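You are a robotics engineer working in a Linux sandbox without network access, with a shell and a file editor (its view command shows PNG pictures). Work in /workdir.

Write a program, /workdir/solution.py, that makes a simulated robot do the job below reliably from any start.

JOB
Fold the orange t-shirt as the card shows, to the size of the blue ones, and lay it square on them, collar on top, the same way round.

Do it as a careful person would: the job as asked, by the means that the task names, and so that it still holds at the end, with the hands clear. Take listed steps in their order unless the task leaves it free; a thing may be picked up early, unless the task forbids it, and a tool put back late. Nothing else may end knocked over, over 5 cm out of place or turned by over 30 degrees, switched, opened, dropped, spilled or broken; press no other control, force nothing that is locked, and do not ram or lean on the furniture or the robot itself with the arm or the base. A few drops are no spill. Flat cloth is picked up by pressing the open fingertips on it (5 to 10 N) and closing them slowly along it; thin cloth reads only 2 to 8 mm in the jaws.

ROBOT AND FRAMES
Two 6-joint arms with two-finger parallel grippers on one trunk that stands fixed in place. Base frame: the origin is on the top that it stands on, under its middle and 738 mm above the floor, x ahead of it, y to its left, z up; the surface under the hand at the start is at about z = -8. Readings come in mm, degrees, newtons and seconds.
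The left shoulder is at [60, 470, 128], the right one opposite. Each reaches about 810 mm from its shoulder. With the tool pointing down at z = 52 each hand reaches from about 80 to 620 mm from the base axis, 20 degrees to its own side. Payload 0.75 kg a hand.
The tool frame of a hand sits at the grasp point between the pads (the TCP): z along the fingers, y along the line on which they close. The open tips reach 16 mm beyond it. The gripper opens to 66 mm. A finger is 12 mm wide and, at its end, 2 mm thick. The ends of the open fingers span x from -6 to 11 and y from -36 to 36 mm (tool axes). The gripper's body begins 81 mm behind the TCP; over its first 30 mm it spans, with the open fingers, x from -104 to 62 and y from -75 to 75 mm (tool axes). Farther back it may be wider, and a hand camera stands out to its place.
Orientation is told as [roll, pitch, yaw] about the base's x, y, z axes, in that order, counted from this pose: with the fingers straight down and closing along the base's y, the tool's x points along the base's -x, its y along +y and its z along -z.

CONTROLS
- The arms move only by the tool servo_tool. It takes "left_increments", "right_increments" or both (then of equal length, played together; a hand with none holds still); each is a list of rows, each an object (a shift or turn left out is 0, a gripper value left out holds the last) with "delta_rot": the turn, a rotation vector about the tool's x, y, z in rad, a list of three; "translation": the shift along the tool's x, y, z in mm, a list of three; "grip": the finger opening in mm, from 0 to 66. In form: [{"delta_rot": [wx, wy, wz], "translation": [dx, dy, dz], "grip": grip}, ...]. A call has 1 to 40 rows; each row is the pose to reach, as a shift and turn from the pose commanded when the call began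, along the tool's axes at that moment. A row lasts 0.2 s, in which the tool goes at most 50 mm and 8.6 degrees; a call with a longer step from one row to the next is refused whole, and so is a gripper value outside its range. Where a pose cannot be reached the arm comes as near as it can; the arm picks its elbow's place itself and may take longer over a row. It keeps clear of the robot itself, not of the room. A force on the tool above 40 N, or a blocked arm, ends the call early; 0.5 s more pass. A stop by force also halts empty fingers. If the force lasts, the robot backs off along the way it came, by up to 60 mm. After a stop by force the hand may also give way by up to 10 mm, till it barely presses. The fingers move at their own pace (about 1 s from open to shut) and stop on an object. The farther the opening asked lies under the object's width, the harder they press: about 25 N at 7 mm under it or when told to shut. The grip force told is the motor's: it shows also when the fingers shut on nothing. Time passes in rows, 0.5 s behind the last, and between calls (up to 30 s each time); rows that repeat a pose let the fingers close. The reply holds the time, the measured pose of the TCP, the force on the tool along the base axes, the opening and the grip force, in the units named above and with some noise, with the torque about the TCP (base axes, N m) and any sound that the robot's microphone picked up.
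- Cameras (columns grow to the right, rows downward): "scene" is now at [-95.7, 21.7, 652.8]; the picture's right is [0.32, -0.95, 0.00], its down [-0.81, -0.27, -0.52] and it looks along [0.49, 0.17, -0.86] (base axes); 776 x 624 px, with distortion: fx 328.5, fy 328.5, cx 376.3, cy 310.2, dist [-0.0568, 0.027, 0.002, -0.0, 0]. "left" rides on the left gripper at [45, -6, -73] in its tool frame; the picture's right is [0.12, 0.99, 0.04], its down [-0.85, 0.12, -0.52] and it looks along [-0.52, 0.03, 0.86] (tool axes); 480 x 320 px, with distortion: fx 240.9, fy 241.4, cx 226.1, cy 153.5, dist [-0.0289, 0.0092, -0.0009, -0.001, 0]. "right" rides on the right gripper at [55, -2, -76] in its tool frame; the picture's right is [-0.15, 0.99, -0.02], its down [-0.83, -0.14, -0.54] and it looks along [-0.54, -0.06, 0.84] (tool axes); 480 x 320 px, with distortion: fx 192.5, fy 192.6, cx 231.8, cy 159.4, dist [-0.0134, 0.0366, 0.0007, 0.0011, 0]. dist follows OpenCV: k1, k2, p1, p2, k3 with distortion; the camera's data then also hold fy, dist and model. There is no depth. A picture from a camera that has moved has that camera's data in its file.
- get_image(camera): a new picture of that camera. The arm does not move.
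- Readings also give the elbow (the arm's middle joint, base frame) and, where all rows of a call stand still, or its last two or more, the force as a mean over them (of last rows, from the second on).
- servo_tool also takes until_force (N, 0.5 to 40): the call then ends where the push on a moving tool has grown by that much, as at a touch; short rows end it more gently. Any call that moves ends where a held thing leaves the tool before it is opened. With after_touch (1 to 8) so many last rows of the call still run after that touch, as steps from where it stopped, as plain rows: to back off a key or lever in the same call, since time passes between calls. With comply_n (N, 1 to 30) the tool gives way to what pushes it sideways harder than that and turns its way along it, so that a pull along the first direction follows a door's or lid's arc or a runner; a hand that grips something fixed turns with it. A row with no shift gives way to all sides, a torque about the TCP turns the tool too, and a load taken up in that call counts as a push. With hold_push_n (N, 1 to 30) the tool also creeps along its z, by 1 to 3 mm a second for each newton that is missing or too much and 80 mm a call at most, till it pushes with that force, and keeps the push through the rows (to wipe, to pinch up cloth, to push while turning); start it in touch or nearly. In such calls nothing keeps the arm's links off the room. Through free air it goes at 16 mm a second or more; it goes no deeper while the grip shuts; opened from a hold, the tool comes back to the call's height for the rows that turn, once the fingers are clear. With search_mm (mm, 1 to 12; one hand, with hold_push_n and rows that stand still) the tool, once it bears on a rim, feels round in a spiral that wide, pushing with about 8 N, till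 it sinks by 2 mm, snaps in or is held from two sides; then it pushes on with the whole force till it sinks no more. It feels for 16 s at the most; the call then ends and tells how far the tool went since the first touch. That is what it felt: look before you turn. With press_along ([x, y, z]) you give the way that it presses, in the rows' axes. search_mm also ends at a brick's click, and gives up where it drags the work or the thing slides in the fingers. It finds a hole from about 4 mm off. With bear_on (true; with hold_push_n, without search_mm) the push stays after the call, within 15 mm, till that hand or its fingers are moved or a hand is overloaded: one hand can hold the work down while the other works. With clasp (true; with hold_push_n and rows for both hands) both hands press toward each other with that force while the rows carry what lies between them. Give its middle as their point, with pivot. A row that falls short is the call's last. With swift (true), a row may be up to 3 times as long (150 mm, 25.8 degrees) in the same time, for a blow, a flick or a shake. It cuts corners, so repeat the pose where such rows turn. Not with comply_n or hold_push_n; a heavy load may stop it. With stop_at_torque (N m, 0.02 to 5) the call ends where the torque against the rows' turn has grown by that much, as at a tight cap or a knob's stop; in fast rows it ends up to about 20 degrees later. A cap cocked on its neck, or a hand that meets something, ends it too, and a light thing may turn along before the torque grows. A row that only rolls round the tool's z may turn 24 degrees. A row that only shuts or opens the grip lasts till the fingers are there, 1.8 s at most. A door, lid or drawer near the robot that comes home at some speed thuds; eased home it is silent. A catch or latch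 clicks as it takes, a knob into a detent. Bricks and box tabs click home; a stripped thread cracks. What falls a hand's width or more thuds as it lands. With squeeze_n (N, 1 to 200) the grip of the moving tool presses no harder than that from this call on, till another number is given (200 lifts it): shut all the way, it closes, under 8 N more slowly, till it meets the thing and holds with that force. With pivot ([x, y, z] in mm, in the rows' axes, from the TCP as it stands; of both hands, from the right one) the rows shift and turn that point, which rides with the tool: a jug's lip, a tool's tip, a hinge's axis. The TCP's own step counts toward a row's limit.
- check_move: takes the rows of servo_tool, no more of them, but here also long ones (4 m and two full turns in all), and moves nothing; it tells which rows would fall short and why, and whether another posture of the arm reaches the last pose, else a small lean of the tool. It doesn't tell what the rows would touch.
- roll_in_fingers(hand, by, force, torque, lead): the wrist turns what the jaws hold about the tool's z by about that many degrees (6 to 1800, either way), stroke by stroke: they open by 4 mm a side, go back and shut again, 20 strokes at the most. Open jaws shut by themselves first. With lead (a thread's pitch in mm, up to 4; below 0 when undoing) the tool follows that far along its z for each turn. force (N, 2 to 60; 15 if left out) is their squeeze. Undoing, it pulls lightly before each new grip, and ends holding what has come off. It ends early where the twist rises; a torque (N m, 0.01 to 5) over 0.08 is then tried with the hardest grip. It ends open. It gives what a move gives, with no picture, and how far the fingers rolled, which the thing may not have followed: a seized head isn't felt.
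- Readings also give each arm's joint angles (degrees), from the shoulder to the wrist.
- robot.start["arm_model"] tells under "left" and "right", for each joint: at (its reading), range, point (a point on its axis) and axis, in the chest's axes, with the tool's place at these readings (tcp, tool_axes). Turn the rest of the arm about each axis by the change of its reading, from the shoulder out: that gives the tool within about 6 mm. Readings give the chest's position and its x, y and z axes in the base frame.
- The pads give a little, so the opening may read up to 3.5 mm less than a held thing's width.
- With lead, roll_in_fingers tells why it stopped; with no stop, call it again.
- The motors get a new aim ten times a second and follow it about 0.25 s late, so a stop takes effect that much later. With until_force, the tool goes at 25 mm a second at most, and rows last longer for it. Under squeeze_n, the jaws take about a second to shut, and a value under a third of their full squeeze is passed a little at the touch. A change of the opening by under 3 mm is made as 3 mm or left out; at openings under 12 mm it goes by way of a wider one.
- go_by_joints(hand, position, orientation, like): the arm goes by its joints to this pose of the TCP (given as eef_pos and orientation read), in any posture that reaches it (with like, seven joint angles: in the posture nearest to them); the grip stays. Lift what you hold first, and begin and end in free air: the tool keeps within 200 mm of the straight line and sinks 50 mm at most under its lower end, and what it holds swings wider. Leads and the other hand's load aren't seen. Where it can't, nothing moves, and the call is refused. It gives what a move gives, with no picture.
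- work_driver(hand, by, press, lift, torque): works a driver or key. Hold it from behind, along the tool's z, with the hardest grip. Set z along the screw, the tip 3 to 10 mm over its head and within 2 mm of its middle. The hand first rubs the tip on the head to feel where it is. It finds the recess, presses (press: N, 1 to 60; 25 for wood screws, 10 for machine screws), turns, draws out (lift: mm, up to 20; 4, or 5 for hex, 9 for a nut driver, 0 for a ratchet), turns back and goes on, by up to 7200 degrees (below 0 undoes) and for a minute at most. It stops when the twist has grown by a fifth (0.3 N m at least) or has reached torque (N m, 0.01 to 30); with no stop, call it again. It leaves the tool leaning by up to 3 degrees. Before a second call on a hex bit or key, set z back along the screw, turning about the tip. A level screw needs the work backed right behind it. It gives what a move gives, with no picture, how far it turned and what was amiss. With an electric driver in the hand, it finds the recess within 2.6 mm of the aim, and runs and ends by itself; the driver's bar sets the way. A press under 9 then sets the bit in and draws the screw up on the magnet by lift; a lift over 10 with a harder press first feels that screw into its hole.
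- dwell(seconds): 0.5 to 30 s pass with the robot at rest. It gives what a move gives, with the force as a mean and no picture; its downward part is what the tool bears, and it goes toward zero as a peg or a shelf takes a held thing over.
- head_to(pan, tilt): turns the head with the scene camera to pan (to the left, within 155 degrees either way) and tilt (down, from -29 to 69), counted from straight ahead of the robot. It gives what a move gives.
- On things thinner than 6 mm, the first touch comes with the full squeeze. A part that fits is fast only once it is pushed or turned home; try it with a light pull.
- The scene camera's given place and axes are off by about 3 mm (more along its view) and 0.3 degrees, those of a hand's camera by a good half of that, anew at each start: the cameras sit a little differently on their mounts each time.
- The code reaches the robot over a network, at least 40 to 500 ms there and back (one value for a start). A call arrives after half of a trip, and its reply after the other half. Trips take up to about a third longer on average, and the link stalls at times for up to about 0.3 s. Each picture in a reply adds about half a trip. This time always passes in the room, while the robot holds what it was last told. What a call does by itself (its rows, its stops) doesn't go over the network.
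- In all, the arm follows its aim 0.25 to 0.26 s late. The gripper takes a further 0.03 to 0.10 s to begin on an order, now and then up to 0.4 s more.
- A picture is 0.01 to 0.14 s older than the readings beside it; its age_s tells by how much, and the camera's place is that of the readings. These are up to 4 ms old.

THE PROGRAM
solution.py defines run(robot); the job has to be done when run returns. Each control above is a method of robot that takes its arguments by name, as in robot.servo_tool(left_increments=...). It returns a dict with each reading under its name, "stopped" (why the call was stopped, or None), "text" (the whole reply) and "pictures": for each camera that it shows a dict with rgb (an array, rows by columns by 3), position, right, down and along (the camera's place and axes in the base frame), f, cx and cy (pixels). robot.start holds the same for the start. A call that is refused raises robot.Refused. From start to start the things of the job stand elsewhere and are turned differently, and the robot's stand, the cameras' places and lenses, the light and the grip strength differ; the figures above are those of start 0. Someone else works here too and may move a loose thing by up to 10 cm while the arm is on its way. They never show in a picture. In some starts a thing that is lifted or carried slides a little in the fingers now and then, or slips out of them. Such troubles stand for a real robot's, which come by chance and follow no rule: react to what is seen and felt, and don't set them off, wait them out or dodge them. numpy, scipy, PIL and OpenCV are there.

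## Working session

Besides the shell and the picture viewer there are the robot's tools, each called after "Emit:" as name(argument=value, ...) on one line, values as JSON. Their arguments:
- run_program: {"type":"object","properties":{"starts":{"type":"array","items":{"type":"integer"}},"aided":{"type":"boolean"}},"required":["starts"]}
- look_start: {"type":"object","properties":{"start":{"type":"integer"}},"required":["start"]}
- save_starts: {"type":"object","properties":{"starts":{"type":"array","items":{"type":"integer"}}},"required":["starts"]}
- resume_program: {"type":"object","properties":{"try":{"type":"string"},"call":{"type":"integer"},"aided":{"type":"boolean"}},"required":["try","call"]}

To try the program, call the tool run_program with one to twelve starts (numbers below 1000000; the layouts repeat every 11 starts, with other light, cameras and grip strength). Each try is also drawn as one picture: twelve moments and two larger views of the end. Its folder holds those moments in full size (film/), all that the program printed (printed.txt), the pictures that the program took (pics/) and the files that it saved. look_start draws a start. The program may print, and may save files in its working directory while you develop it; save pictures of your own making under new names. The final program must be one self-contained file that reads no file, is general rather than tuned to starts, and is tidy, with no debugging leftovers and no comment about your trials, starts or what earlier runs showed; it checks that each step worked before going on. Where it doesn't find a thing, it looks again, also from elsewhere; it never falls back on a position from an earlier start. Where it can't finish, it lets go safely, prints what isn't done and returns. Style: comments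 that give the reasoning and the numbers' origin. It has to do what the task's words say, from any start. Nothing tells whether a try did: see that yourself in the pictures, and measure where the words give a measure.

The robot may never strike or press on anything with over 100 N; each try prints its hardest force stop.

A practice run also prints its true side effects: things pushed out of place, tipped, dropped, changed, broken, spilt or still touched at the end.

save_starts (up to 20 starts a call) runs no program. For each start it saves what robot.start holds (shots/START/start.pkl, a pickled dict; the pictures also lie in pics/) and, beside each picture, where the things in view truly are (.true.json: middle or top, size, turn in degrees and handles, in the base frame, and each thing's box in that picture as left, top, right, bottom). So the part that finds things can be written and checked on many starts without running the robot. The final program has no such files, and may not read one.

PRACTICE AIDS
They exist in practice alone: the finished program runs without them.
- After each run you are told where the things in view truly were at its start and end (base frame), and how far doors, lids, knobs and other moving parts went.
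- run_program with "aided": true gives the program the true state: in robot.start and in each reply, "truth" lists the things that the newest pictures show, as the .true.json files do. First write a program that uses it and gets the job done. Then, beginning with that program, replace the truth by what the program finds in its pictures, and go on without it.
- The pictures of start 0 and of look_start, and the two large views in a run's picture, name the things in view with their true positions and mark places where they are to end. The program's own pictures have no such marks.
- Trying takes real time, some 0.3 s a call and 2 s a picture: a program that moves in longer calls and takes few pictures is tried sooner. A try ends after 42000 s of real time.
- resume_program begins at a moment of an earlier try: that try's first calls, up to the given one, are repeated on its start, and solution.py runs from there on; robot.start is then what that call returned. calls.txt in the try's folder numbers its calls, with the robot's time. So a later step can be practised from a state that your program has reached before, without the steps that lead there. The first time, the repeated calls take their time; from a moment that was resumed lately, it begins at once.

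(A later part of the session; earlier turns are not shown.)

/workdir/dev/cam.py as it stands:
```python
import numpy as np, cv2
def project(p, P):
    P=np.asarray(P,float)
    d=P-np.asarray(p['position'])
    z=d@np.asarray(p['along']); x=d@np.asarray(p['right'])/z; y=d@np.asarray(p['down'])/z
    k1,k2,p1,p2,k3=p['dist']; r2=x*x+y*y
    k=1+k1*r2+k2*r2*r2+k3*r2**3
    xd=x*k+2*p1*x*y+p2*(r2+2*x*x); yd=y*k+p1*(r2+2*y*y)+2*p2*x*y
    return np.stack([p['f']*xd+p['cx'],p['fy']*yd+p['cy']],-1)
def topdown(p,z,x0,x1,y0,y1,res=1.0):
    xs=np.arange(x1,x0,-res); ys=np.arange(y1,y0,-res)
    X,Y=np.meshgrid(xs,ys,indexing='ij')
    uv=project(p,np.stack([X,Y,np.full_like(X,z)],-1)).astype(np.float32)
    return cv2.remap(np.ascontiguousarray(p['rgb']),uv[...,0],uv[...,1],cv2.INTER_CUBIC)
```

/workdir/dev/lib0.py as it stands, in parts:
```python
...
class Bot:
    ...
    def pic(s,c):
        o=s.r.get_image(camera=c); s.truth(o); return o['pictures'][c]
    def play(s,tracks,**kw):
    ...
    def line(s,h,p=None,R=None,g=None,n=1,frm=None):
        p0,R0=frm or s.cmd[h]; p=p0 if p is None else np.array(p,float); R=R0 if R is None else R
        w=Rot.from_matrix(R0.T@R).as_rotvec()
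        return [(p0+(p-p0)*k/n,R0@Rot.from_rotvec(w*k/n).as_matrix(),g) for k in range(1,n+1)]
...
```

Emit:
run_program(starts=[0,2,7,9,10,4], aided=true)

```text
start 0: the program ran to its end; ended at 17 s after 11 calls; force stops 0; side effects: cp tee is still touched; picture: runs/004_start0/film.png
truly, at the start (base frame, mm): orange t-shirt middle [190.0, 219.0, 20.0], its own corners (two of the hem, then the upper outer ends) [[198.0, 168.0, -7.0], [168.0, 226.0, -7.0], [128.0, 282.0, -7.0], [256.0, 182.0, -7.0]], the middle of its top edge [175.0, 274.0, 13.0], 20% lying open; folded blue t-shirt middle [224.0, -185.0, 21.0]; folded blue t-shirt middle [230.0, -190.0, 1.0]; clothes peg box middle [790.0, -413.0, 42.0], turned -90.0 degrees
truly, at the end (base frame, mm): orange t-shirt middle [296.0, 6.0, 306.0], its own corners (two of the hem, then the upper outer ends) [[268.0, -16.0, 190.0], [259.0, 14.0, 228.0], [265.0, 29.0, 278.0], [379.0, 4.0, 138.0]], the middle of its top edge [287.0, 36.0, 332.0], 17% lying open; folded blue t-shirt middle [224.0, -185.0, 21.0]; folded blue t-shirt middle [230.0, -190.0, 1.0]
 263.0, 27.0]], 'top_z': 83.0, 'own_corners': [[198.0, 168.0, -7.0], [168.0, 226.0, -7.0], [128.0, 282.0, -7.0], [256.0, 182.0, -7.0]], 'lies_open': 0.2, 'neck': [175.0, 274.0, 13.0]}
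    T {'centre': [190.0, 219.0, 20.0], 'corners': [[135.0, 300.0, -2.0], [95.0, 166.0, -7.0], [209.0, 118.0, -6.0], [278.0, 263.0, 27.0]], 'top_z': 83.0, 'own_corners': [[198.0, 168.0, -7.0], [168.0, 226.0, -7.0], [128.0, 282.0, -7.0], [256.0, 182.0, -7.0]], 'lies_open': 0.2, 'neck': [175.0, 274.0, 13.0]}
[down] t=8.3 real=16 stop=None
    left cmd [190. 219.  60.] pos [189.0, 218.4, 59.8] [0.4, 0.2, -0.2] F [-0.4, -1.1, 5.2] open 65.9 0.2
    right cmd [ 330. -400.  300.] pos [332.1, -400.5, 291.3] [-0.4, 1.7, -0.1] F [1.8, 0.7, -5.0] open 65.9 0.1
    T {'centre': [190.0, 219.0, 19.0], 'corners': [[136.0, 300.0, -2.0], [95.0, 166.0, -7.0], [209.0, 118.0, -6.0], [278.0, 263.0, 28.0]], 'top_z': 74.0, 'own_corners': [[198.0, 168.0, -7.0], [168.0, 226.0, -7.0], [128.0, 282.0, -7.0], [256.0, 182.0, -7.0]], 'lies_open': 0.2, 'neck': [176.0, 275.0, 12.0]}
[shut] t=13.9 real=124 stop=None
    left cmd [190. 219.  60.] pos [190.0, 219.7, 57.3] [0.4, 0.2, 0.0] F [2.0, -3.3, 2.0] open 7.8 4.1
    right cmd [ 330. -400.  300.] pos [332.1, -400.5, 291.3] [-0.4, 1.7, -0.1] F [1.2, -0.3, -6.2] open 65.9 0.1
    T {'centre': [191.0, 218.0, 19.0], 'corners': [[131.0, 293.0, -3.0], [86.0, 175.0, -6.0], [208.0, 118.0, -4.0], [279.0, 262.0, 28.0]], 'top_z': 75.0, 'own_corners': [[198.0, 168.0, -7.0], [168.0, 226.0, -7.0], [133.0, 283.0, -7.0], [256.0, 182.0, -7.0]], 'lies_open': 0.2, 'neck': [177.0, 270.0, 16.0]}
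[up] t=16.7 real=163 stop=None
    left cmd [300.  40. 420.] pos [300.0, 41.5, 408.6] [-58.5, 0.9, -0.3] F [-6.1, 7.2, -6.7] open 7.6 3.1
    right cmd [ 330. -400.  300.] pos [332.1, -400.5, 291.4] [-0.4, 1.7, -0.1] F [2.0, 0.0, -5.8] open 65.9 0.0
    T {'centre': [298.0, 3.0, 306.0], 'corners': [[242.0, 61.0, 372.0], [182.0, -29.0, 292.0], [284.0, -101.0, 254.0], [405.0, -9.0, 146.0]], 'top_z': 410.0, 'own_corners': [[273.0, -23.0, 191.0], [262.0, 7.0, 228.0], [266.0, 25.0, 276.0], [386.0, -2.0, 139.0]], 'lies_open': 0.18, 'neck': [288.0, 34.0, 331.0]}
    T {'centre': [297.0, 4.0, 306.0], 'corners': [[242.0, 61.0, 373.0], [180.0, -27.0, 293.0], [283.0, -99.0, 252.0], [403.0, -8.0, 145.0]], 'top_z': 411.0, 'own_corners': [[272.0, -19.0, 191.0], [261.0, 9.0, 228.0], [265.0, 27.0, 277.0], [384.0, -1.0, 139.0]], 'lies_open': 0.18, 'neck': [287.0, 35.0, 331.0]}
wall 1799060649.8976839

start 2: the program ran to its end; ended at 14 s after 11 calls; force stops 0; side effects: cp tee is still touched; picture: runs/004_start2/film.png
truly, at the start (base frame, mm): orange t-shirt middle [322.0, -84.0, 22.0], its own corners (two of the hem, then the upper outer ends) [[342.0, -37.0, -5.0], [336.0, -102.0, -6.0], [341.0, -170.0, -6.0], [286.0, -18.0, -6.0]], the middle of its top edge [306.0, -139.0, 15.0], 20% lying open; folded blue t-shirt middle [297.0, 303.0, 23.0]; folded blue t-shirt middle [289.0, 306.0, 3.0]
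truly, at the end (base frame, mm): orange t-shirt middle [304.0, -4.0, 292.0], its own corners (two of the hem, then the upper outer ends) [[348.0, 7.0, 179.0], [314.0, -4.0, 210.0], [304.0, -33.0, 266.0], [238.0, 20.0, 129.0]], the middle of its top edge [322.0, -51.0, 305.0], 16% lying open; folded blue t-shirt middle [297.0, 303.0, 23.0]; folded blue t-shirt middle [289.0, 306.0, 3.0]
, -66.0, 26.0]], 'top_z': 84.0, 'own_corners': [[342.0, -37.0, -5.0], [336.0, -102.0, -6.0], [341.0, -170.0, -6.0], [286.0, -18.0, -6.0]], 'lies_open': 0.2, 'neck': [306.0, -139.0, 15.0]}
    T {'centre': [322.0, -84.0, 22.0], 'corners': [[325.0, -182.0, -1.0], [428.0, -113.0, -5.0], [359.0, 12.0, -5.0], [225.0, -66.0, 26.0]], 'top_z': 84.0, 'own_corners': [[342.0, -37.0, -5.0], [336.0, -102.0, -6.0], [341.0, -170.0, -6.0], [286.0, -18.0, -6.0]], 'lies_open': 0.2, 'neck': [306.0, -139.0, 15.0]}
[down] t=8.8 real=18 stop=None
    left cmd [330. 400. 300.] pos [333.3, 398.2, 294.5] [0.3, 1.1, 0.0] F [10.4, -2.9, 4.2] open 66.0 0.0
    right cmd [322. -84.  60.] pos [321.0, -85.2, 58.0] [-0.4, 0.3, 0.1] F [2.4, 0.2, 4.5] open 66.0 0.0
    T {'centre': [322.0, -84.0, 20.0], 'corners': [[325.0, -182.0, 0.0], [431.0, -90.0, -5.0], [359.0, 12.0, -5.0], [225.0, -74.0, 30.0]], 'top_z': 76.0, 'own_corners': [[342.0, -37.0, -5.0], [336.0, -102.0, -6.0], [341.0, -170.0, -6.0], [286.0, -18.0, -6.0]], 'lies_open': 0.2, 'neck': [306.0, -139.0, 14.0]}
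[shut] t=11.0 real=54 stop=None
    left cmd [330. 400. 300.] pos [333.3, 398.2, 294.5] [0.3, 1.1, 0.0] F [10.0, -2.6, 4.4] open 66.0 0.0
    right cmd [322. -84.  60.] pos [320.2, -84.3, 56.6] [-0.2, 0.3, -0.1] F [1.9, 2.3, 3.3] open 6.3 17.3
    T {'centre': [321.0, -82.0, 21.0], 'corners': [[336.0, -178.0, 0.0], [432.0, -89.0, -5.0], [359.0, 12.0, -4.0], [224.0, -74.0, 29.0]], 'top_z': 75.0, 'own_corners': [[342.0, -37.0, -5.0], [336.0, -102.0, -6.0], [339.0, -169.0, -6.0], [286.0, -18.0, -6.0]], 'lies_open': 0.2, 'neck': [309.0, -133.0, 20.0]}
[up] t=13.6 real=103 stop=None
    left cmd [330. 400. 300.] pos [333.3, 398.2, 294.5] [0.3, 1.1, 0.0] F [9.1, -2.2, 5.3] open 66.0 0.0
    right cmd [300. -40. 420.] pos [304.4, -33.6, 396.7] [57.3, 1.3, 0.1] F [1.7, 1.2, -5.3] open 6.3 16.6
    T {'centre': [305.0, -1.0, 291.0], 'corners': [[253.0, -59.0, 244.0], [404.0, -59.0, 257.0], [381.0, 73.0, 229.0], [228.0, 57.0, 142.0]], 'top_z': 396.0, 'own_corners': [[349.0, 14.0, 179.0], [315.0, 1.0, 210.0], [305.0, -29.0, 264.0], [239.0, 30.0, 129.0]], 'lies_open': 0.16, 'neck': [324.0, -50.0, 303.0]}
    T {'centre': [305.0, -2.0, 292.0], 'corners': [[253.0, -61.0, 245.0], [403.0, -60.0, 258.0], [380.0, 71.0, 228.0], [227.0, 54.0, 142.0]], 'top_z': 397.0, 'own_corners': [[349.0, 11.0, 179.0], [314.0, -2.0, 210.0], [305.0, -32.0, 265.0], [238.0, 26.0, 130.0]], 'lies_open': 0.16, 'neck': [323.0, -51.0, 305.0]}
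wall 1799060591.3678606

start 7: the program ran to its end; ended at 20 s after 11 calls; force stops 0; side effects: cp tee is still touched; picture: runs/004_start7/film.png
truly, at the start (base frame, mm): orange t-shirt middle [252.0, 54.0, 23.0], its own corners (two of the hem, then the upper outer ends) [[249.0, 2.0, -5.0], [232.0, 66.0, -5.0], [205.0, 128.0, -5.0], [309.0, 4.0, -5.0]], the middle of its top edge [248.0, 111.0, 16.0], 20% lying open; folding card middle [693.0, -21.0, 127.0], turned -84.0 degrees; folded blue t-shirt middle [310.0, -434.0, 24.0]; folded blue t-shirt middle [318.0, -436.0, 4.0]
truly, at the end (base frame, mm): orange t-shirt middle [302.0, 11.0, 306.0], its own corners (two of the hem, then the upper outer ends) [[282.0, -7.0, 192.0], [278.0, 15.0, 232.0], [281.0, 45.0, 277.0], [365.0, 2.0, 134.0]], the middle of its top edge [298.0, 50.0, 337.0], 15% lying open; folded blue t-shirt middle [310.0, -434.0, 24.0]; folded blue t-shirt middle [318.0, -436.0, 4.0]
4.0], [250.0, -49.0, -4.0], [347.0, 78.0, 30.0]], 'top_z': 85.0, 'own_corners': [[249.0, 2.0, -5.0], [232.0, 66.0, -5.0], [205.0, 128.0, -5.0], [309.0, 4.0, -5.0]], 'lies_open': 0.2, 'neck': [248.0, 111.0, 16.0]}
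    T {'centre': [252.0, 54.0, 23.0], 'corners': [[216.0, 145.0, 0.0], [143.0, 44.0, -4.0], [250.0, -49.0, -4.0], [347.0, 78.0, 30.0]], 'top_z': 85.0, 'own_corners': [[249.0, 2.0, -5.0], [232.0, 66.0, -5.0], [205.0, 128.0, -5.0], [309.0, 4.0, -5.0]], 'lies_open': 0.2, 'neck': [248.0, 111.0, 16.0]}
[down] t=10.8 real=17 stop=None
    left cmd [252.  54.  60.] pos [251.7, 56.5, 59.3] [0.6, 0.2, -0.1] F [-0.3, -2.0, 3.8] open 66.1 0.1
    right cmd [ 330. -400.  300.] pos [333.1, -399.0, 294.8] [-0.3, 0.8, 0.0] F [9.1, 3.5, 4.4] open 66.1 0.0
    T {'centre': [252.0, 54.0, 22.0], 'corners': [[216.0, 144.0, 0.0], [143.0, 44.0, -4.0], [250.0, -49.0, -4.0], [349.0, 70.0, 27.0]], 'top_z': 80.0, 'own_corners': [[249.0, 2.0, -5.0], [232.0, 66.0, -5.0], [205.0, 128.0, -5.0], [309.0, 4.0, -5.0]], 'lies_open': 0.2, 'neck': [249.0, 110.0, 15.0]}
[shut] t=16.6 real=119 stop=None
    left cmd [252.  54.  60.] pos [251.6, 57.3, 56.8] [0.6, 0.2, -0.2] F [1.4, -3.4, 3.5] open 6.7 10.8
    right cmd [ 330. -400.  300.] pos [333.1, -399.0, 294.8] [-0.3, 0.8, 0.0] F [8.9, 3.5, 4.2] open 66.1 0.0
    T {'centre': [253.0, 53.0, 21.0], 'corners': [[208.0, 138.0, -1.0], [143.0, 33.0, -4.0], [250.0, -49.0, -3.0], [349.0, 78.0, 29.0]], 'top_z': 77.0, 'own_corners': [[249.0, 2.0, -5.0], [232.0, 66.0, -5.0], [208.0, 129.0, -5.0], [309.0, 4.0, -5.0]], 'lies_open': 0.2, 'neck': [248.0, 105.0, 22.0]}
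[up] t=19.4 real=166 stop=None
    left cmd [300.  40. 420.] pos [304.7, 36.4, 398.0] [-57.5, 1.5, -0.2] F [1.1, -3.0, -3.5] open 6.4 10.5
    right cmd [ 330. -400.  300.] pos [333.1, -399.0, 294.8] [-0.3, 0.8, 0.0] F [8.6, 3.1, 4.2] open 66.1 0.0
    T {'centre': [303.0, 12.0, 306.0], 'corners': [[351.0, 61.0, 237.0], [195.0, 60.0, 287.0], [245.0, -71.0, 247.0], [380.0, -14.0, 140.0]], 'top_z': 408.0, 'own_corners': [[284.0, -6.0, 191.0], [280.0, 17.0, 231.0], [282.0, 47.0, 276.0], [369.0, 5.0, 134.0]], 'lies_open': 0.14, 'neck': [299.0, 50.0, 337.0]}
    T {'centre': [301.0, 12.0, 306.0], 'corners': [[348.0, 65.0, 238.0], [193.0, 57.0, 288.0], [244.0, -72.0, 249.0], [368.0, -9.0, 138.0]], 'top_z': 409.0, 'own_corners': [[281.0, -8.0, 192.0], [278.0, 15.0, 232.0], [281.0, 48.0, 277.0], [357.0, 12.0, 133.0]], 'lies_open': 0.14, 'neck': [298.0, 51.0, 338.0]}
wall 1799060655.6313996

start 9: the program ran to its end; ended at 20 s after 11 calls; force stops 0; side effects: cp tee is still touched; picture: runs/004_start9/film.png
truly, at the start (base frame, mm): orange t-shirt middle [308.0, -261.0, 26.0], its own corners (two of the hem, then the upper outer ends) [[343.0, -224.0, -2.0], [316.0, -283.0, -2.0], [296.0, -349.0, -2.0], [296.0, -186.0, -2.0]], the middle of its top edge [274.0, -307.0, 19.0], 20% lying open; folded blue t-shirt middle [266.0, 215.0, 27.0]; folded blue t-shirt middle [258.0, 213.0, 7.0]
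truly, at the end (base frame, mm): orange t-shirt middle [290.0, -11.0, 310.0], its own corners (two of the hem, then the upper outer ends) [[318.0, 41.0, 148.0], [301.0, 4.0, 197.0], [299.0, -47.0, 278.0], [218.0, 29.0, 205.0]], the middle of its top edge [315.0, -66.0, 315.0], 16% lying open; folded blue t-shirt middle [266.0, 215.0, 27.0]; folded blue t-shirt middle [258.0, 213.0, 7.0]
'own_corners': [[343.0, -224.0, -2.0], [316.0, -283.0, -2.0], [296.0, -349.0, -2.0], [296.0, -186.0, -2.0]], 'lies_open': 0.2, 'neck': [274.0, -307.0, 19.0]}
    T {'centre': [308.0, -261.0, 26.0], 'corners': [[278.0, -354.0, 3.0], [409.0, -303.0, -1.0], [376.0, -184.0, -1.0], [223.0, -211.0, 30.0]], 'top_z': 88.0, 'own_corners': [[343.0, -224.0, -2.0], [316.0, -283.0, -2.0], [296.0, -349.0, -2.0], [296.0, -186.0, -2.0]], 'lies_open': 0.2, 'neck': [274.0, -307.0, 19.0]}
[down] t=10.4 real=19 stop=None
    left cmd [330. 400. 300.] pos [333.4, 399.8, 294.8] [0.2, 0.7, 0.0] F [9.0, -1.0, 5.7] open 66.0 0.0
    right cmd [ 308. -261.   60.] pos [307.6, -262.0, 60.2] [-0.3, 0.3, 0.0] F [0.6, 0.5, 4.5] open 66.0 0.1
    T {'centre': [308.0, -261.0, 23.0], 'corners': [[278.0, -354.0, 4.0], [409.0, -303.0, -1.0], [376.0, -184.0, -1.0], [220.0, -219.0, 34.0]], 'top_z': 76.0, 'own_corners': [[343.0, -224.0, -2.0], [316.0, -283.0, -2.0], [296.0, -349.0, -2.0], [296.0, -186.0, -2.0]], 'lies_open': 0.2, 'neck': [275.0, -307.0, 18.0]}
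[shut] t=16.3 real=129 stop=None
    left cmd [330. 400. 300.] pos [333.4, 399.8, 294.8] [0.2, 0.7, 0.0] F [9.2, -2.5, 4.5] open 66.0 0.0
    right cmd [ 308. -261.   60.] pos [307.1, -261.8, 57.3] [-0.3, 0.4, 0.1] F [3.4, 3.0, 2.5] open 7.1 11.0
    T {'centre': [309.0, -260.0, 22.0], 'corners': [[277.0, -349.0, 7.0], [411.0, -302.0, -1.0], [375.0, -182.0, -1.0], [220.0, -222.0, 33.0]], 'top_z': 69.0, 'own_corners': [[343.0, -223.0, -2.0], [316.0, -283.0, -2.0], [296.0, -347.0, -2.0], [296.0, -186.0, -2.0]], 'lies_open': 0.2, 'neck': [280.0, -307.0, 20.0]}
[up] t=19.4 real=176 stop=None
    left cmd [330. 400. 300.] pos [333.4, 399.8, 294.8] [0.2, 0.7, 0.0] F [9.2, -1.7, 3.9] open 66.0 0.1
    right cmd [300. -40. 420.] pos [301.7, -44.0, 406.8] [58.4, 0.5, 0.2] F [-6.0, -8.3, -6.5] open 6.5 10.0
    T {'centre': [290.0, -8.0, 309.0], 'corners': [[292.0, -91.0, 279.0], [398.0, 10.0, 209.0], [248.0, 65.0, 286.0], [187.0, -13.0, 239.0]], 'top_z': 412.0, 'own_corners': [[320.0, 53.0, 151.0], [301.0, 15.0, 198.0], [299.0, -43.0, 276.0], [217.0, 37.0, 207.0]], 'lies_open': 0.17, 'neck': [313.0, -63.0, 312.0]}
    T {'centre': [290.0, -19.0, 309.0], 'corners': [[366.0, -85.0, 241.0], [391.0, -16.0, 198.0], [248.0, 50.0, 277.0], [189.0, -42.0, 244.0]], 'top_z': 415.0, 'own_corners': [[313.0, 9.0, 144.0], [299.0, -16.0, 198.0], [300.0, -56.0, 281.0], [221.0, 7.0, 201.0]], 'lies_open': 0.15, 'neck': [315.0, -71.0, 317.0]}
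wall 1799060665.3779445

start 10: the program ran to its end; ended at 19 s after 11 calls; force stops 0; side effects: cp tee is still touched; picture: runs/004_start10/film.png
truly, at the start (base frame, mm): orange t-shirt middle [298.0, -19.0, 26.0], its own corners (two of the hem, then the upper outer ends) [[311.0, 31.0, -1.0], [315.0, -34.0, -2.0], [330.0, -101.0, -2.0], [252.0, 41.0, -2.0]], the middle of its top edge [291.0, -75.0, 19.0], 20% lying open; folded blue t-shirt middle [422.0, 362.0, 27.0]; folded blue t-shirt middle [413.0, 362.0, 7.0]
truly, at the end (base frame, mm): orange t-shirt middle [305.0, -9.0, 306.0], its own corners (two of the hem, then the upper outer ends) [[338.0, 9.0, 178.0], [313.0, 5.0, 223.0], [328.0, -42.0, 279.0], [215.0, 17.0, 148.0]], the middle of its top edge [307.0, -44.0, 334.0], 15% lying open; folded blue t-shirt middle [422.0, 362.0, 27.0]; folded blue t-shirt middle [413.0, 362.0, 7.0]
0.0, 82.0, 0.0], [200.0, -25.0, 33.0]], 'top_z': 88.0, 'own_corners': [[311.0, 31.0, -1.0], [315.0, -34.0, -2.0], [330.0, -101.0, -2.0], [252.0, 41.0, -2.0]], 'lies_open': 0.2, 'neck': [291.0, -75.0, 19.0]}
    T {'centre': [298.0, -19.0, 26.0], 'corners': [[316.0, -115.0, 4.0], [407.0, -8.0, -1.0], [320.0, 82.0, 0.0], [200.0, -25.0, 33.0]], 'top_z': 88.0, 'own_corners': [[311.0, 31.0, -1.0], [315.0, -34.0, -2.0], [330.0, -101.0, -2.0], [252.0, 41.0, -2.0]], 'lies_open': 0.2, 'neck': [291.0, -75.0, 19.0]}
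[down] t=10.1 real=19 stop=None
    left cmd [330. 400. 300.] pos [333.3, 398.2, 294.5] [0.2, 0.9, 0.1] F [8.8, -3.1, 4.6] open 65.9 0.1
    right cmd [298. -19.  60.] pos [295.6, -21.0, 57.9] [-0.6, 0.2, 0.1] F [0.6, 2.2, 4.9] open 65.9 0.1
    T {'centre': [298.0, -19.0, 24.0], 'corners': [[316.0, -115.0, 4.0], [407.0, -8.0, -1.0], [320.0, 82.0, 0.0], [200.0, -16.0, 31.0]], 'top_z': 75.0, 'own_corners': [[311.0, 31.0, -1.0], [315.0, -34.0, -2.0], [330.0, -101.0, -2.0], [252.0, 41.0, -2.0]], 'lies_open': 0.2, 'neck': [290.0, -75.0, 18.0]}
[shut] t=15.8 real=120 stop=None
    left cmd [330. 400. 300.] pos [333.3, 398.2, 294.5] [0.2, 0.9, 0.1] F [10.0, -2.8, 4.5] open 65.9 0.1
    right cmd [298. -19.  60.] pos [295.9, -21.2, 53.5] [-0.7, 0.3, 0.2] F [2.7, 4.3, 3.2] open 7.4 14.4
    T {'centre': [298.0, -19.0, 23.0], 'corners': [[313.0, -112.0, 6.0], [409.0, -19.0, -1.0], [321.0, 81.0, 1.0], [200.0, -15.0, 31.0]], 'top_z': 71.0, 'own_corners': [[311.0, 31.0, -1.0], [315.0, -34.0, -2.0], [328.0, -101.0, -2.0], [252.0, 41.0, -2.0]], 'lies_open': 0.2, 'neck': [293.0, -71.0, 21.0]}
[up] t=18.5 real=166 stop=None
    left cmd [330. 400. 300.] pos [333.3, 398.2, 294.5] [0.2, 0.9, 0.1] F [9.1, -2.3, 4.9] open 65.9 0.1
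    right cmd [300. -40. 420.] pos [305.6, -34.3, 398.4] [57.6, 1.6, -0.1] F [3.7, 3.3, -3.1] open 6.8 13.2
    T {'centre': [306.0, -9.0, 305.0], 'corners': [[259.0, -58.0, 250.0], [407.0, -64.0, 263.0], [363.0, 84.0, 243.0], [210.0, 34.0, 151.0]], 'top_z': 405.0, 'own_corners': [[341.0, 12.0, 177.0], [314.0, 6.0, 222.0], [328.0, -44.0, 278.0], [221.0, 16.0, 146.0]], 'lies_open': 0.15, 'neck': [307.0, -45.0, 333.0]}
    T {'centre': [305.0, -8.0, 306.0], 'corners': [[257.0, -56.0, 251.0], [406.0, -54.0, 259.0], [361.0, 87.0, 244.0], [204.0, 35.0, 154.0]], 'top_z': 405.0, 'own_corners': [[338.0, 18.0, 178.0], [314.0, 11.0, 223.0], [327.0, -42.0, 279.0], [214.0, 17.0, 148.0]], 'lies_open': 0.15, 'neck': [307.0, -43.0, 333.0]}
wall 1799060654.646602

start 4: the program ran to its end; ended at 16 s after 11 calls; force stops 0; side effects: cp tee is still touched; picture: runs/004_start4/film.png
truly, at the start (base frame, mm): orange t-shirt middle [270.0, 207.0, 26.0], its own corners (two of the hem, then the upper outer ends) [[267.0, 156.0, -1.0], [251.0, 219.0, -2.0], [224.0, 282.0, -2.0], [327.0, 157.0, -2.0]], the middle of its top edge [267.0, 264.0, 19.0], 20% lying open; clothes peg box middle [752.0, -453.0, 47.0], turned -96.0 degrees; folded blue t-shirt middle [133.0, -166.0, 27.0]; folded blue t-shirt middle [140.0, -170.0, 7.0]
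truly, at the end (base frame, mm): orange t-shirt middle [301.0, 10.0, 305.0], its own corners (two of the hem, then the upper outer ends) [[267.0, -5.0, 176.0], [281.0, 17.0, 222.0], [269.0, 39.0, 279.0], [389.0, -7.0, 140.0]], the middle of its top edge [291.0, 45.0, 334.0], 17% lying open; folded blue t-shirt middle [133.0, -166.0, 27.0]
, [366.0, 231.0, 33.0]], 'top_z': 89.0, 'own_corners': [[267.0, 156.0, -1.0], [251.0, 219.0, -2.0], [224.0, 282.0, -2.0], [327.0, 157.0, -2.0]], 'lies_open': 0.2, 'neck': [267.0, 264.0, 19.0]}
    T {'centre': [270.0, 207.0, 26.0], 'corners': [[234.0, 298.0, 4.0], [166.0, 176.0, -1.0], [267.0, 104.0, 0.0], [366.0, 231.0, 33.0]], 'top_z': 89.0, 'own_corners': [[267.0, 156.0, -1.0], [251.0, 219.0, -2.0], [224.0, 282.0, -2.0], [327.0, 157.0, -2.0]], 'lies_open': 0.2, 'neck': [267.0, 264.0, 19.0]}
[down] t=8.0 real=16 stop=None
    left cmd [270. 207.  60.] pos [270.2, 207.7, 59.2] [0.3, 0.1, 0.1] F [0.7, -1.1, 4.1] open 65.9 0.2
    right cmd [ 330. -400.  300.] pos [331.1, -400.4, 290.3] [-0.4, 1.8, 0.0] F [0.8, -0.7, -6.6] open 65.9 0.0
    T {'centre': [270.0, 208.0, 24.0], 'corners': [[234.0, 298.0, 4.0], [166.0, 176.0, -1.0], [267.0, 104.0, 0.0], [365.0, 231.0, 34.0]], 'top_z': 77.0, 'own_corners': [[267.0, 156.0, -1.0], [251.0, 219.0, -2.0], [224.0, 282.0, -2.0], [327.0, 157.0, -2.0]], 'lies_open': 0.2, 'neck': [268.0, 264.0, 18.0]}
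[shut] t=13.6 real=120 stop=None
    left cmd [270. 207.  60.] pos [269.5, 207.8, 57.0] [0.4, 0.3, 0.1] F [1.2, -0.1, 1.5] open 8.1 7.5
    right cmd [ 330. -400.  300.] pos [331.1, -400.4, 290.4] [-0.4, 1.7, 0.0] F [1.7, 0.2, -6.5] open 65.9 0.0
    T {'centre': [270.0, 207.0, 24.0], 'corners': [[238.0, 296.0, 7.0], [161.0, 187.0, -1.0], [266.0, 105.0, 2.0], [365.0, 231.0, 34.0]], 'top_z': 77.0, 'own_corners': [[267.0, 156.0, -1.0], [251.0, 219.0, -2.0], [225.0, 282.0, -2.0], [327.0, 157.0, -2.0]], 'lies_open': 0.2, 'neck': [265.0, 260.0, 22.0]}
[up] t=16.1 real=162 stop=None
    left cmd [300.  40. 420.] pos [301.9, 41.1, 408.8] [-58.3, 0.7, 0.1] F [-6.8, 8.0, -7.0] open 7.4 5.7
    right cmd [ 330. -400.  300.] pos [331.1, -400.4, 290.4] [-0.4, 1.7, 0.0] F [1.0, 0.7, -5.6] open 65.9 0.0
    T {'centre': [302.0, 9.0, 305.0], 'corners': [[356.0, 53.0, 266.0], [187.0, 34.0, 269.0], [273.0, -83.0, 242.0], [407.0, -29.0, 157.0]], 'top_z': 410.0, 'own_corners': [[272.0, -11.0, 176.0], [284.0, 11.0, 221.0], [270.0, 36.0, 277.0], [392.0, -7.0, 141.0]], 'lies_open': 0.18, 'neck': [292.0, 44.0, 333.0]}
    T {'centre': [301.0, 9.0, 305.0], 'corners': [[355.0, 52.0, 265.0], [188.0, 35.0, 270.0], [199.0, -38.0, 251.0], [410.0, -29.0, 158.0]], 'top_z': 411.0, 'own_corners': [[270.0, -9.0, 176.0], [282.0, 14.0, 222.0], [269.0, 37.0, 278.0], [392.0, -10.0, 141.0]], 'lies_open': 0.17, 'neck': [292.0, 44.0, 334.0]}
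wall 1799060646.697222
```

```bash
cd /workdir; grep wall runs/00[4-9]*/printed.txt
```

```text
runs/004_start0/printed.txt:wall 1799060485.0714455 2
runs/004_start0/printed.txt:wall 1799060649.8976839
runs/004_start10/printed.txt:wall 1799060485.5057375 2
runs/004_start10/printed.txt:wall 1799060654.646602
runs/004_start2/printed.txt:wall 1799060485.4766145 2
runs/004_start2/printed.txt:wall 1799060591.3678606
runs/004_start4/printed.txt:wall 1799060483.4823704 2
runs/004_start4/printed.txt:wall 1799060646.697222
runs/004_start7/printed.txt:wall 1799060485.8762295 2
runs/004_start7/printed.txt:wall 1799060655.6313996
runs/004_start9/printed.txt:wall 1799060484.8947213 2
runs/004_start9/printed.txt:wall 1799060665.3779445
```

```bash
cd /workdir; python3 - <<'E'
import pickle,cv2,numpy as np,json,sys
sys.path.insert(0,'dev')
from cam import *
a=[]
for i in [0,12,2,3,4,16,6,18,8,9,10,7]:
    s=pickle.load(open(f'/workdir/shots/{i}/start.pkl','rb'))
    p=s['pictures']['scene']
    r=3.
    im=topdown(p,-5,-100,850,-700,700,r)
    f=lambda x,y:(int((700-y)/r),int((850-x)/r))
    for sy in(470,-470):
        cv2.circle(im,f(60,sy),int(590/r),(0,200,0),1);cv2.circle(im,f(60,sy),int(720/r),(255,0,0),1)
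    for x in range(0,801,200): cv2.line(im,f(x,20),f(x,-20),(0,0,255),1); cv2.putText(im,str(x),f(x,-25),0,.35,(0,0,255))
    cv2.putText(im,str(i),(10,30),0,1,(0,255,0),2)
    a.append(im)
cv2.imwrite('pics/a.png',np.vstack([np.hstack(a[k*4:k*4+4]) for k in range(3)])[:,:,::-1])
E
```

```text
(no output)
```

View /workdir/pics/a.png

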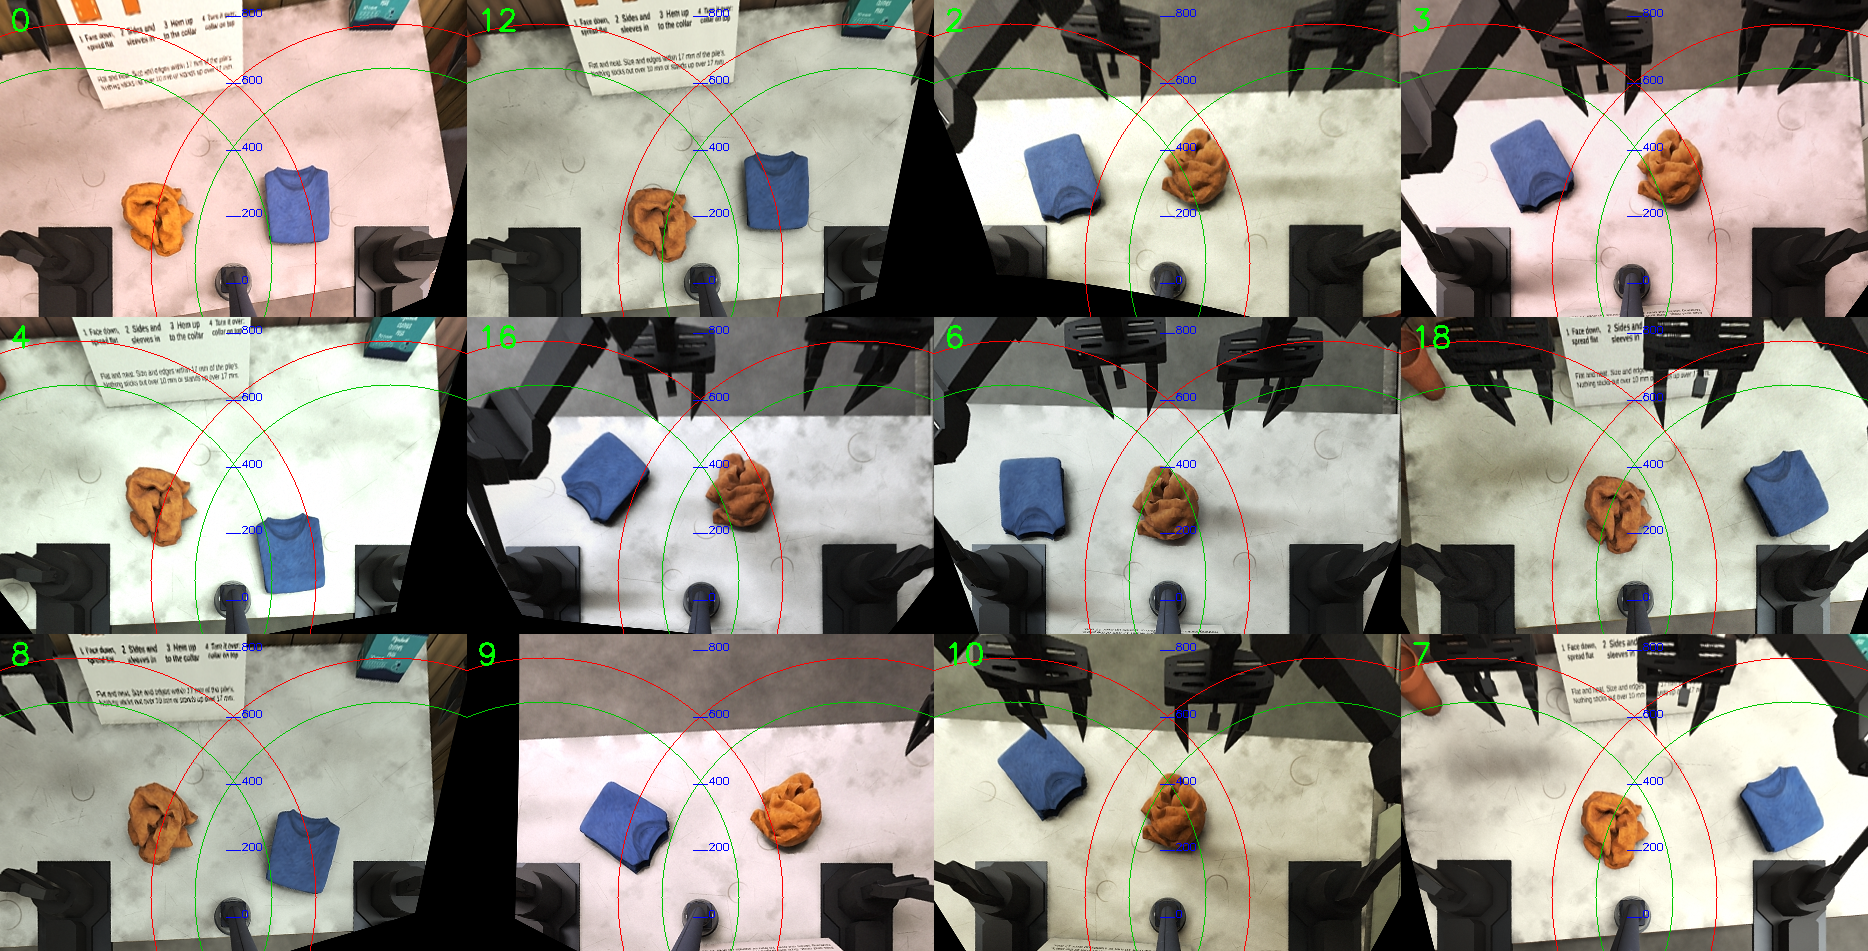

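```bash
cd /workdir; cat > dev/lib1.py <<'E'
import time, pickle
import numpy as np, cv2
from scipy import ndimage
from scipy.spatial.transform import Rotation as Rot
HANDS=('left','right'); SIDE={'left':1,'right':-1}; OTHER={'left':'right','right':'left'}
SHOULDER={h:np.array([60.,470.*SIDE[h],128.]) for h in HANDS}
UPPER,FORE,HAND=305.9,300.,200.
DOWN=np.diag([-1.,1.,-1.])
LOG=open('log.txt','w',buffering=1)
def log(*a): print(*a,file=LOG)
np.set_printoptions(precision=1,suppress=True,linewidth=200)
def rpy(r=0,p=0,y=0): return Rot.from_euler('xyz',[r,p,y],degrees=True).as_matrix()@DOWN
def to_rpy(R): return Rot.from_matrix(R@DOWN).as_euler('xyz',degrees=True)
def unit(v): v=np.asarray(v,float); return v/np.linalg.norm(v)
def heading(v): return np.degrees(np.arctan2(v[1],v[0]))
def along(a): return np.array([np.cos(np.radians(a)),np.sin(np.radians(a))])
def wrap(a,period=360): return (a+period/2)%period-period/2
def at(xy,z): return np.array([xy[0],xy[1],z],float)
TIP=16.
def leans(h,tip):
    """feasible leans (deg, outward) for the fingertip point"""
    d=tip-SHOULDER[h]; t=np.radians(np.arange(-30,121.,1))
    r=np.hypot(d[0],d[1])-(HAND+TIP)*np.sin(t); z=d[2]+(HAND+TIP)*np.cos(t)
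    L=np.hypot(r,z); Lc=np.clip(L,50,UPPER+FORE-.1)
    a1=np.arctan2(r,z)-np.arccos((UPPER**2+Lc**2-FORE**2)/(2*UPPER*Lc))
    a2=np.arctan2(r,z)+np.arccos((FORE**2+Lc**2-UPPER**2)/(2*FORE*Lc))
    q2=np.degrees(a1)-11.3; q4=np.degrees(a2)-q2; q6=180-np.degrees(t+a2)
    ok=(L<594)&(q2<67)&(q2>-95)&(q4<170)&(q6<121)&(q6>8)&(r>70)
    return np.degrees(t[ok])
def least_lean(h,tip,want=0):
    l=leans(h,tip)
    if not len(l): return None
    return float(np.clip(want,l.min(),l.max()))
def tool_pose(h,tip,yaw,lean):
    d=unit((tip-SHOULDER[h])[:2])
    R=Rot.from_rotvec(np.array([d[1],-d[0],0])*np.radians(lean)).as_matrix()@rpy(y=yaw)
    return tip-TIP*R[:,2],R
def radial(h,p): return heading(np.asarray(p)[:2]-SHOULDER[h][:2])
def jaw_yaw(h,p,close_dir):
    """yaw whose jaws close along close_dir, nearest to the arm's own direction"""
    r=radial(h,p); return r+wrap(heading(close_dir)-90-r,180)
def project(p, P):
    d=np.asarray(P,float)-np.asarray(p['position'])
    z=d@np.asarray(p['along']); x=d@np.asarray(p['right'])/z; y=d@np.asarray(p['down'])/z
    k1,k2,p1,p2,k3=p['dist']; r2=x*x+y*y
    k=1+k1*r2+k2*r2*r2+k3*r2**3
    xd=x*k+2*p1*x*y+p2*(r2+2*x*x); yd=y*k+p1*(r2+2*y*y)+2*p2*x*y
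    return np.stack([p['f']*xd+p['cx'],p['fy']*yd+p['cy']],-1)
X1,Y1=680,600
def topdown(p,z):
    X,Y=np.meshgrid(X1-np.arange(740.),Y1-np.arange(1200.),indexing='ij')
    uv=project(p,np.stack([X,Y,np.full_like(X,z)],-1)).astype(np.float32)
    return cv2.remap(np.ascontiguousarray(p['rgb']),uv[...,0],uv[...,1],cv2.INTER_CUBIC)
def biggest(m):
    n,l,st,_=cv2.connectedComponentsWithStats(m.astype(np.uint8))
    if n<2: return np.zeros(m.shape,bool)
    return ndimage.binary_fill_holes(l==1+st[1:,4].argmax())
def orange(im):
    r,g,b=cv2.GaussianBlur(im,(0,0),1).astype(np.float32).transpose(2,0,1)
    return (r-b>0.42*r)&(r>1.15*g)&(r>40)
def points(m):
    i,j=np.nonzero(m); return np.stack([X1-i,Y1-j],1).astype(float)
class Bot:
    """state per hand: [x,y,z of the fingertips, yaw, lean, grip]"""
    def __init__(s,robot,state=None):
        s.r=robot; s.last=robot.start; s.t0=time.time(); s.st=state or {}; s.T=None; s.truth(s.last); s.shots=[]
    def pos(s,h): return np.array(s.last[h+'_eef_pos'],float)
    def rot(s,h): return rpy(*s.last[h+'_orientation'])
    def tip(s,h): return s.pos(h)+TIP*s.rot(h)[:,2]
    def note(s,tag,hs=HANDS):
        l=s.last
        log(f"[{tag}] t={l['time_s']} real={time.time()-s.t0:.0f} stop={l['stopped']}")
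        for h in hs:
            log('   ',h,'cmd',s.st.get(h),'tip',s.tip(h),'F',l[h+'_ft_force'],'open',l[h+'_opening'],l[h+'_grip_force'])
    def truth(s,l):
        for th in l.get('truth') or []:
            if 'orange' in th['name']: s.T=th
    def joints(s,h,tip,yaw,lean=0):
        tip=np.array(tip,float); lean=least_lean(h,tip,lean)
        p,R=tool_pose(h,tip,yaw,lean)
        s.last=s.r.go_by_joints(hand=h,position=p.tolist(),orientation=to_rpy(R).tolist())
        s.st[h]=np.array([*tip,yaw,lean,s.st[h][5] if h in s.st else 66])
    def pic(s,c,tag=''):
        o=s.r.get_image(camera=c); s.truth(o); p=o['pictures'][c]
        s.shots.append(dict(tag=tag,cam=c,pic={k:v for k,v in p.items() if k!='rgb'},T=s.T,st={h:v.copy() for h,v in s.st.items()},read={k:v for k,v in s.last.items() if k not in('pictures','text','truth','arm_model')}))
        pickle.dump(s.shots,open('shots.pkl','wb'))
        if s.T and c=='scene': log('    pic',tag,s.T['own_corners'],s.T['neck'],s.T['lies_open'],s.T['top_z'])
        return p
    def play(s,tracks,**kw):
        n=max(len(t) for t in tracks.values())
        tracks={h:list(t)+[t[-1]]*(n-len(t)) for h,t in tracks.items()}
        for a in range(0,n,40):
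            args={}
            for h,tr in tracks.items():
                q=s.st[h]; p0,R0=tool_pose(h,q[:3],q[3],q[4]); rows=[]; g=q[5]
                for q in tr[a:a+40]:
                    p,R=tool_pose(h,q[:3],q[3],q[4])
                    row={'translation':(R0.T@(p-p0)).tolist(),'delta_rot':Rot.from_matrix(R0.T@R).as_rotvec().tolist()}
                    if q[5]!=g: row['grip']=g=float(q[5])
                    rows.append(row)
                args[h+'_increments']=rows
            s.last=s.r.servo_tool(**args,**kw); s.truth(s.last)
            for h,tr in tracks.items(): s.st[h]=np.array(tr[a:a+40][-1])
            extra=[x for x in s.last['text'].split('\n') if not x.startswith(('time_s','left_','right_','chest','head','left joints','right joints'))]
            if extra: log('   TEXT',extra)
            if s.last['stopped']:
                log('STOP',s.last['stopped'])
                for h in tracks: s.st[h][:3]=s.tip(h)
                return
    def path(s,frm,step=45,turn=8,n=1,**goals):
        """goals: hand -> dict(p,yaw,lean,grip); returns equal-length tracks"""
        while True:
            out={}; ok=True
            for h,g in goals.items():
                a=frm[h]; b=a.copy()
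                if 'p' in g: b[:3]=g['p']
                if 'dp' in g: b[:3]+=g['dp']
                b[3]=g.get('yaw',b[3]); l=least_lean(h,b[:3],g.get('lean',b[4]))
                if l is None: raise ValueError(f'{h} cannot reach {b}')
                b[4]=l; tr=[]; pp,Rp=tool_pose(h,a[:3],a[3],a[4])
                for k in range(1,n+1):
                    q=a+(b-a)*k/n; l=least_lean(h,q[:3],q[4]); q[4]=q[4] if l is None else l
                    q[5]=g['grip'] if 'grip' in g else a[5]+(g.get('ramp',a[5])-a[5])*k/n
                    p,R=tool_pose(h,q[:3],q[3],q[4])
                    if np.linalg.norm(p-pp)>step or np.degrees(Rot.from_matrix(Rp.T@R).magnitude())>turn: ok=False
                    pp,Rp=p,R; tr.append(q)
                out[h]=tr
            if ok or n>80: return out
            n+=1
    def go(s,*legs,**kw):
        hs={h for leg in legs for h in leg if h in HANDS}
        tr={h:[] for h in hs}; cur={h:s.st[h] for h in hs}
        for leg in legs:
            o=s.path(cur,**{**{h:{} for h in hs},**leg})
            for h in hs: tr[h]+=o[h]; cur[h]=o[h][-1]
        s.play(tr,**kw)
E
cat dev/lib1.py > solution.py; cat >> solution.py <<'E'
def run(robot):
    b=Bot(robot)
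    for h in HANDS: b.joints(h,[330,430*SIDE[h],250],0)
    b.note('park')
    robot.head_to(pan=0,tilt=58); p=b.pic('scene','empty')
    im=topdown(p,-5); r,g,bl=im.astype(float).transpose(2,0,1)
    busy=orange(im)|(bl>1.3*r)
    free=ndimage.distance_transform_edt(~busy)
    for h in HANDS:
        s=SIDE[h]; k=0
        for x,y in[(480,0),(120,60),(480,160),(140,240),(330,200),(330,-40),(140,-150),(490,330)]:
            y*=s
            if free[X1-x,Y1-y]<50: continue
            yaw=radial(h,[x,y])
            b.go({h:dict(p=[*b.st[h][:2],130])},{h:dict(p=[x,y,130],yaw=yaw,lean=0,grip=40)},{h:dict(p=[x,y,25],lean=0)}); b.note('above',[h])
            b.pic('scene','above '+h)
            for z in ([5,0,-5,-10,-15,-20,-25] if k<2 else [-15]):
                b.go({h:dict(p=[x,y,z]),'step':12}); b.note('press',[h])
            b.pic('scene','press '+h); k+=1
            if k==1:
                b.pic(h)
                b.go({h:dict(p=[x,y,-15])}); b.note('press',[h])
                b.go({h:dict(ramp=0),'n':5}); b.note('shut',[h]); b.pic(h)
        b.go({h:dict(p=[*b.st[h][:2],130])},{h:dict(p=[330,430*s,250],yaw=0,lean=0)}); b.note('back',[h])
E
```

```text
(no output)
```

Emit:
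run_program(starts=[6,7,4,9], aided=true)

```text
start 6: the program ran to its end; ended at 117 s after 94 calls; force stops 3, the hardest at 49 N; side effects: none; picture: runs/005_start6/film.png
truly, at the start (base frame, mm): orange t-shirt middle [270.0, 3.0, 24.0], its own corners (two of the hem, then the upper outer ends) [[277.0, 54.0, -3.0], [289.0, -11.0, -4.0], [312.0, -75.0, -3.0], [217.0, 57.0, -3.0]], the middle of its top edge [270.0, -54.0, 17.0], 20% lying open; folded blue t-shirt middle [293.0, 385.0, 25.0]; folded blue t-shirt middle [287.0, 390.0, 5.0]
truly, at the end (base frame, mm): orange t-shirt middle [270.0, 3.0, 24.0], its own corners (two of the hem, then the upper outer ends) [[277.0, 54.0, -3.0], [289.0, -11.0, -4.0], [312.0, -75.0, -3.0], [217.0, 57.0, -3.0]], the middle of its top edge [270.0, -54.0, 17.0], 20% lying open; folded blue t-shirt middle [293.0, 385.0, 25.0]; folded blue t-shirt middle [287.0, 390.0, 5.0]

start 7: the program ran to its end; ended at 112 s after 82 calls; force stops 4, the hardest at 52 N; side effects: none; picture: runs/005_start7/film.png
truly, at the start (base frame, mm): orange t-shirt middle [252.0, 54.0, 23.0], its own corners (two of the hem, then the upper outer ends) [[249.0, 2.0, -5.0], [232.0, 66.0, -5.0], [205.0, 128.0, -5.0], [309.0, 4.0, -5.0]], the middle of its top edge [248.0, 111.0, 16.0], 20% lying open; folding card middle [693.0, -21.0, 127.0], turned -84.0 degrees; folded blue t-shirt middle [310.0, -434.0, 24.0]; folded blue t-shirt middle [318.0, -436.0, 4.0]
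truly, at the end (base frame, mm): orange t-shirt middle [252.0, 54.0, 23.0], its own corners (two of the hem, then the upper outer ends) [[249.0, 2.0, -5.0], [232.0, 66.0, -5.0], [205.0, 128.0, -5.0], [309.0, 4.0, -5.0]], the middle of its top edge [248.0, 111.0, 16.0], 20% lying open; folded blue t-shirt middle [310.0, -434.0, 24.0]; folded blue t-shirt middle [318.0, -436.0, 4.0]; flower pot middle [636.0, 605.0, 40.0], turned -32.0 degrees

start 4: the program ran to its end; ended at 84 s after 78 calls; force stops 3, the hardest at 55 N; side effects: none; picture: runs/005_start4/film.png
truly, at the start (base frame, mm): orange t-shirt middle [270.0, 207.0, 26.0], its own corners (two of the hem, then the upper outer ends) [[267.0, 156.0, -1.0], [251.0, 219.0, -2.0], [224.0, 282.0, -2.0], [327.0, 157.0, -2.0]], the middle of its top edge [267.0, 264.0, 19.0], 20% lying open; clothes peg box middle [752.0, -453.0, 47.0], turned -96.0 degrees; folded blue t-shirt middle [133.0, -166.0, 27.0]; folded blue t-shirt middle [140.0, -170.0, 7.0]
truly, at the end (base frame, mm): orange t-shirt middle [270.0, 207.0, 26.0], its own corners (two of the hem, then the upper outer ends) [[267.0, 156.0, -1.0], [251.0, 219.0, -2.0], [224.0, 282.0, -2.0], [327.0, 157.0, -2.0]], the middle of its top edge [267.0, 264.0, 19.0], 20% lying open; folded blue t-shirt middle [133.0, -166.0, 27.0]; folded blue t-shirt middle [140.0, -170.0, 7.0]; folding card middle [681.0, 172.0, 130.0], turned -85.0 degrees

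start 9: the program ran to its end; ended at 127 s after 86 calls; force stops 6, the hardest at 59 N; side effects: none; picture: runs/005_start9/film.png
truly, at the start (base frame, mm): orange t-shirt middle [308.0, -261.0, 26.0], its own corners (two of the hem, then the upper outer ends) [[343.0, -224.0, -2.0], [316.0, -283.0, -2.0], [296.0, -349.0, -2.0], [296.0, -186.0, -2.0]], the middle of its top edge [274.0, -307.0, 19.0], 20% lying open; folded blue t-shirt middle [266.0, 215.0, 27.0]; folded blue t-shirt middle [258.0, 213.0, 7.0]
truly, at the end (base frame, mm): orange t-shirt middle [308.0, -261.0, 26.0], its own corners (two of the hem, then the upper outer ends) [[343.0, -224.0, -2.0], [316.0, -283.0, -2.0], [296.0, -349.0, -2.0], [296.0, -186.0, -2.0]], the middle of its top edge [274.0, -307.0, 19.0], 20% lying open; folded blue t-shirt middle [266.0, 215.0, 27.0]; folded blue t-shirt middle [258.0, 213.0, 7.0]
```

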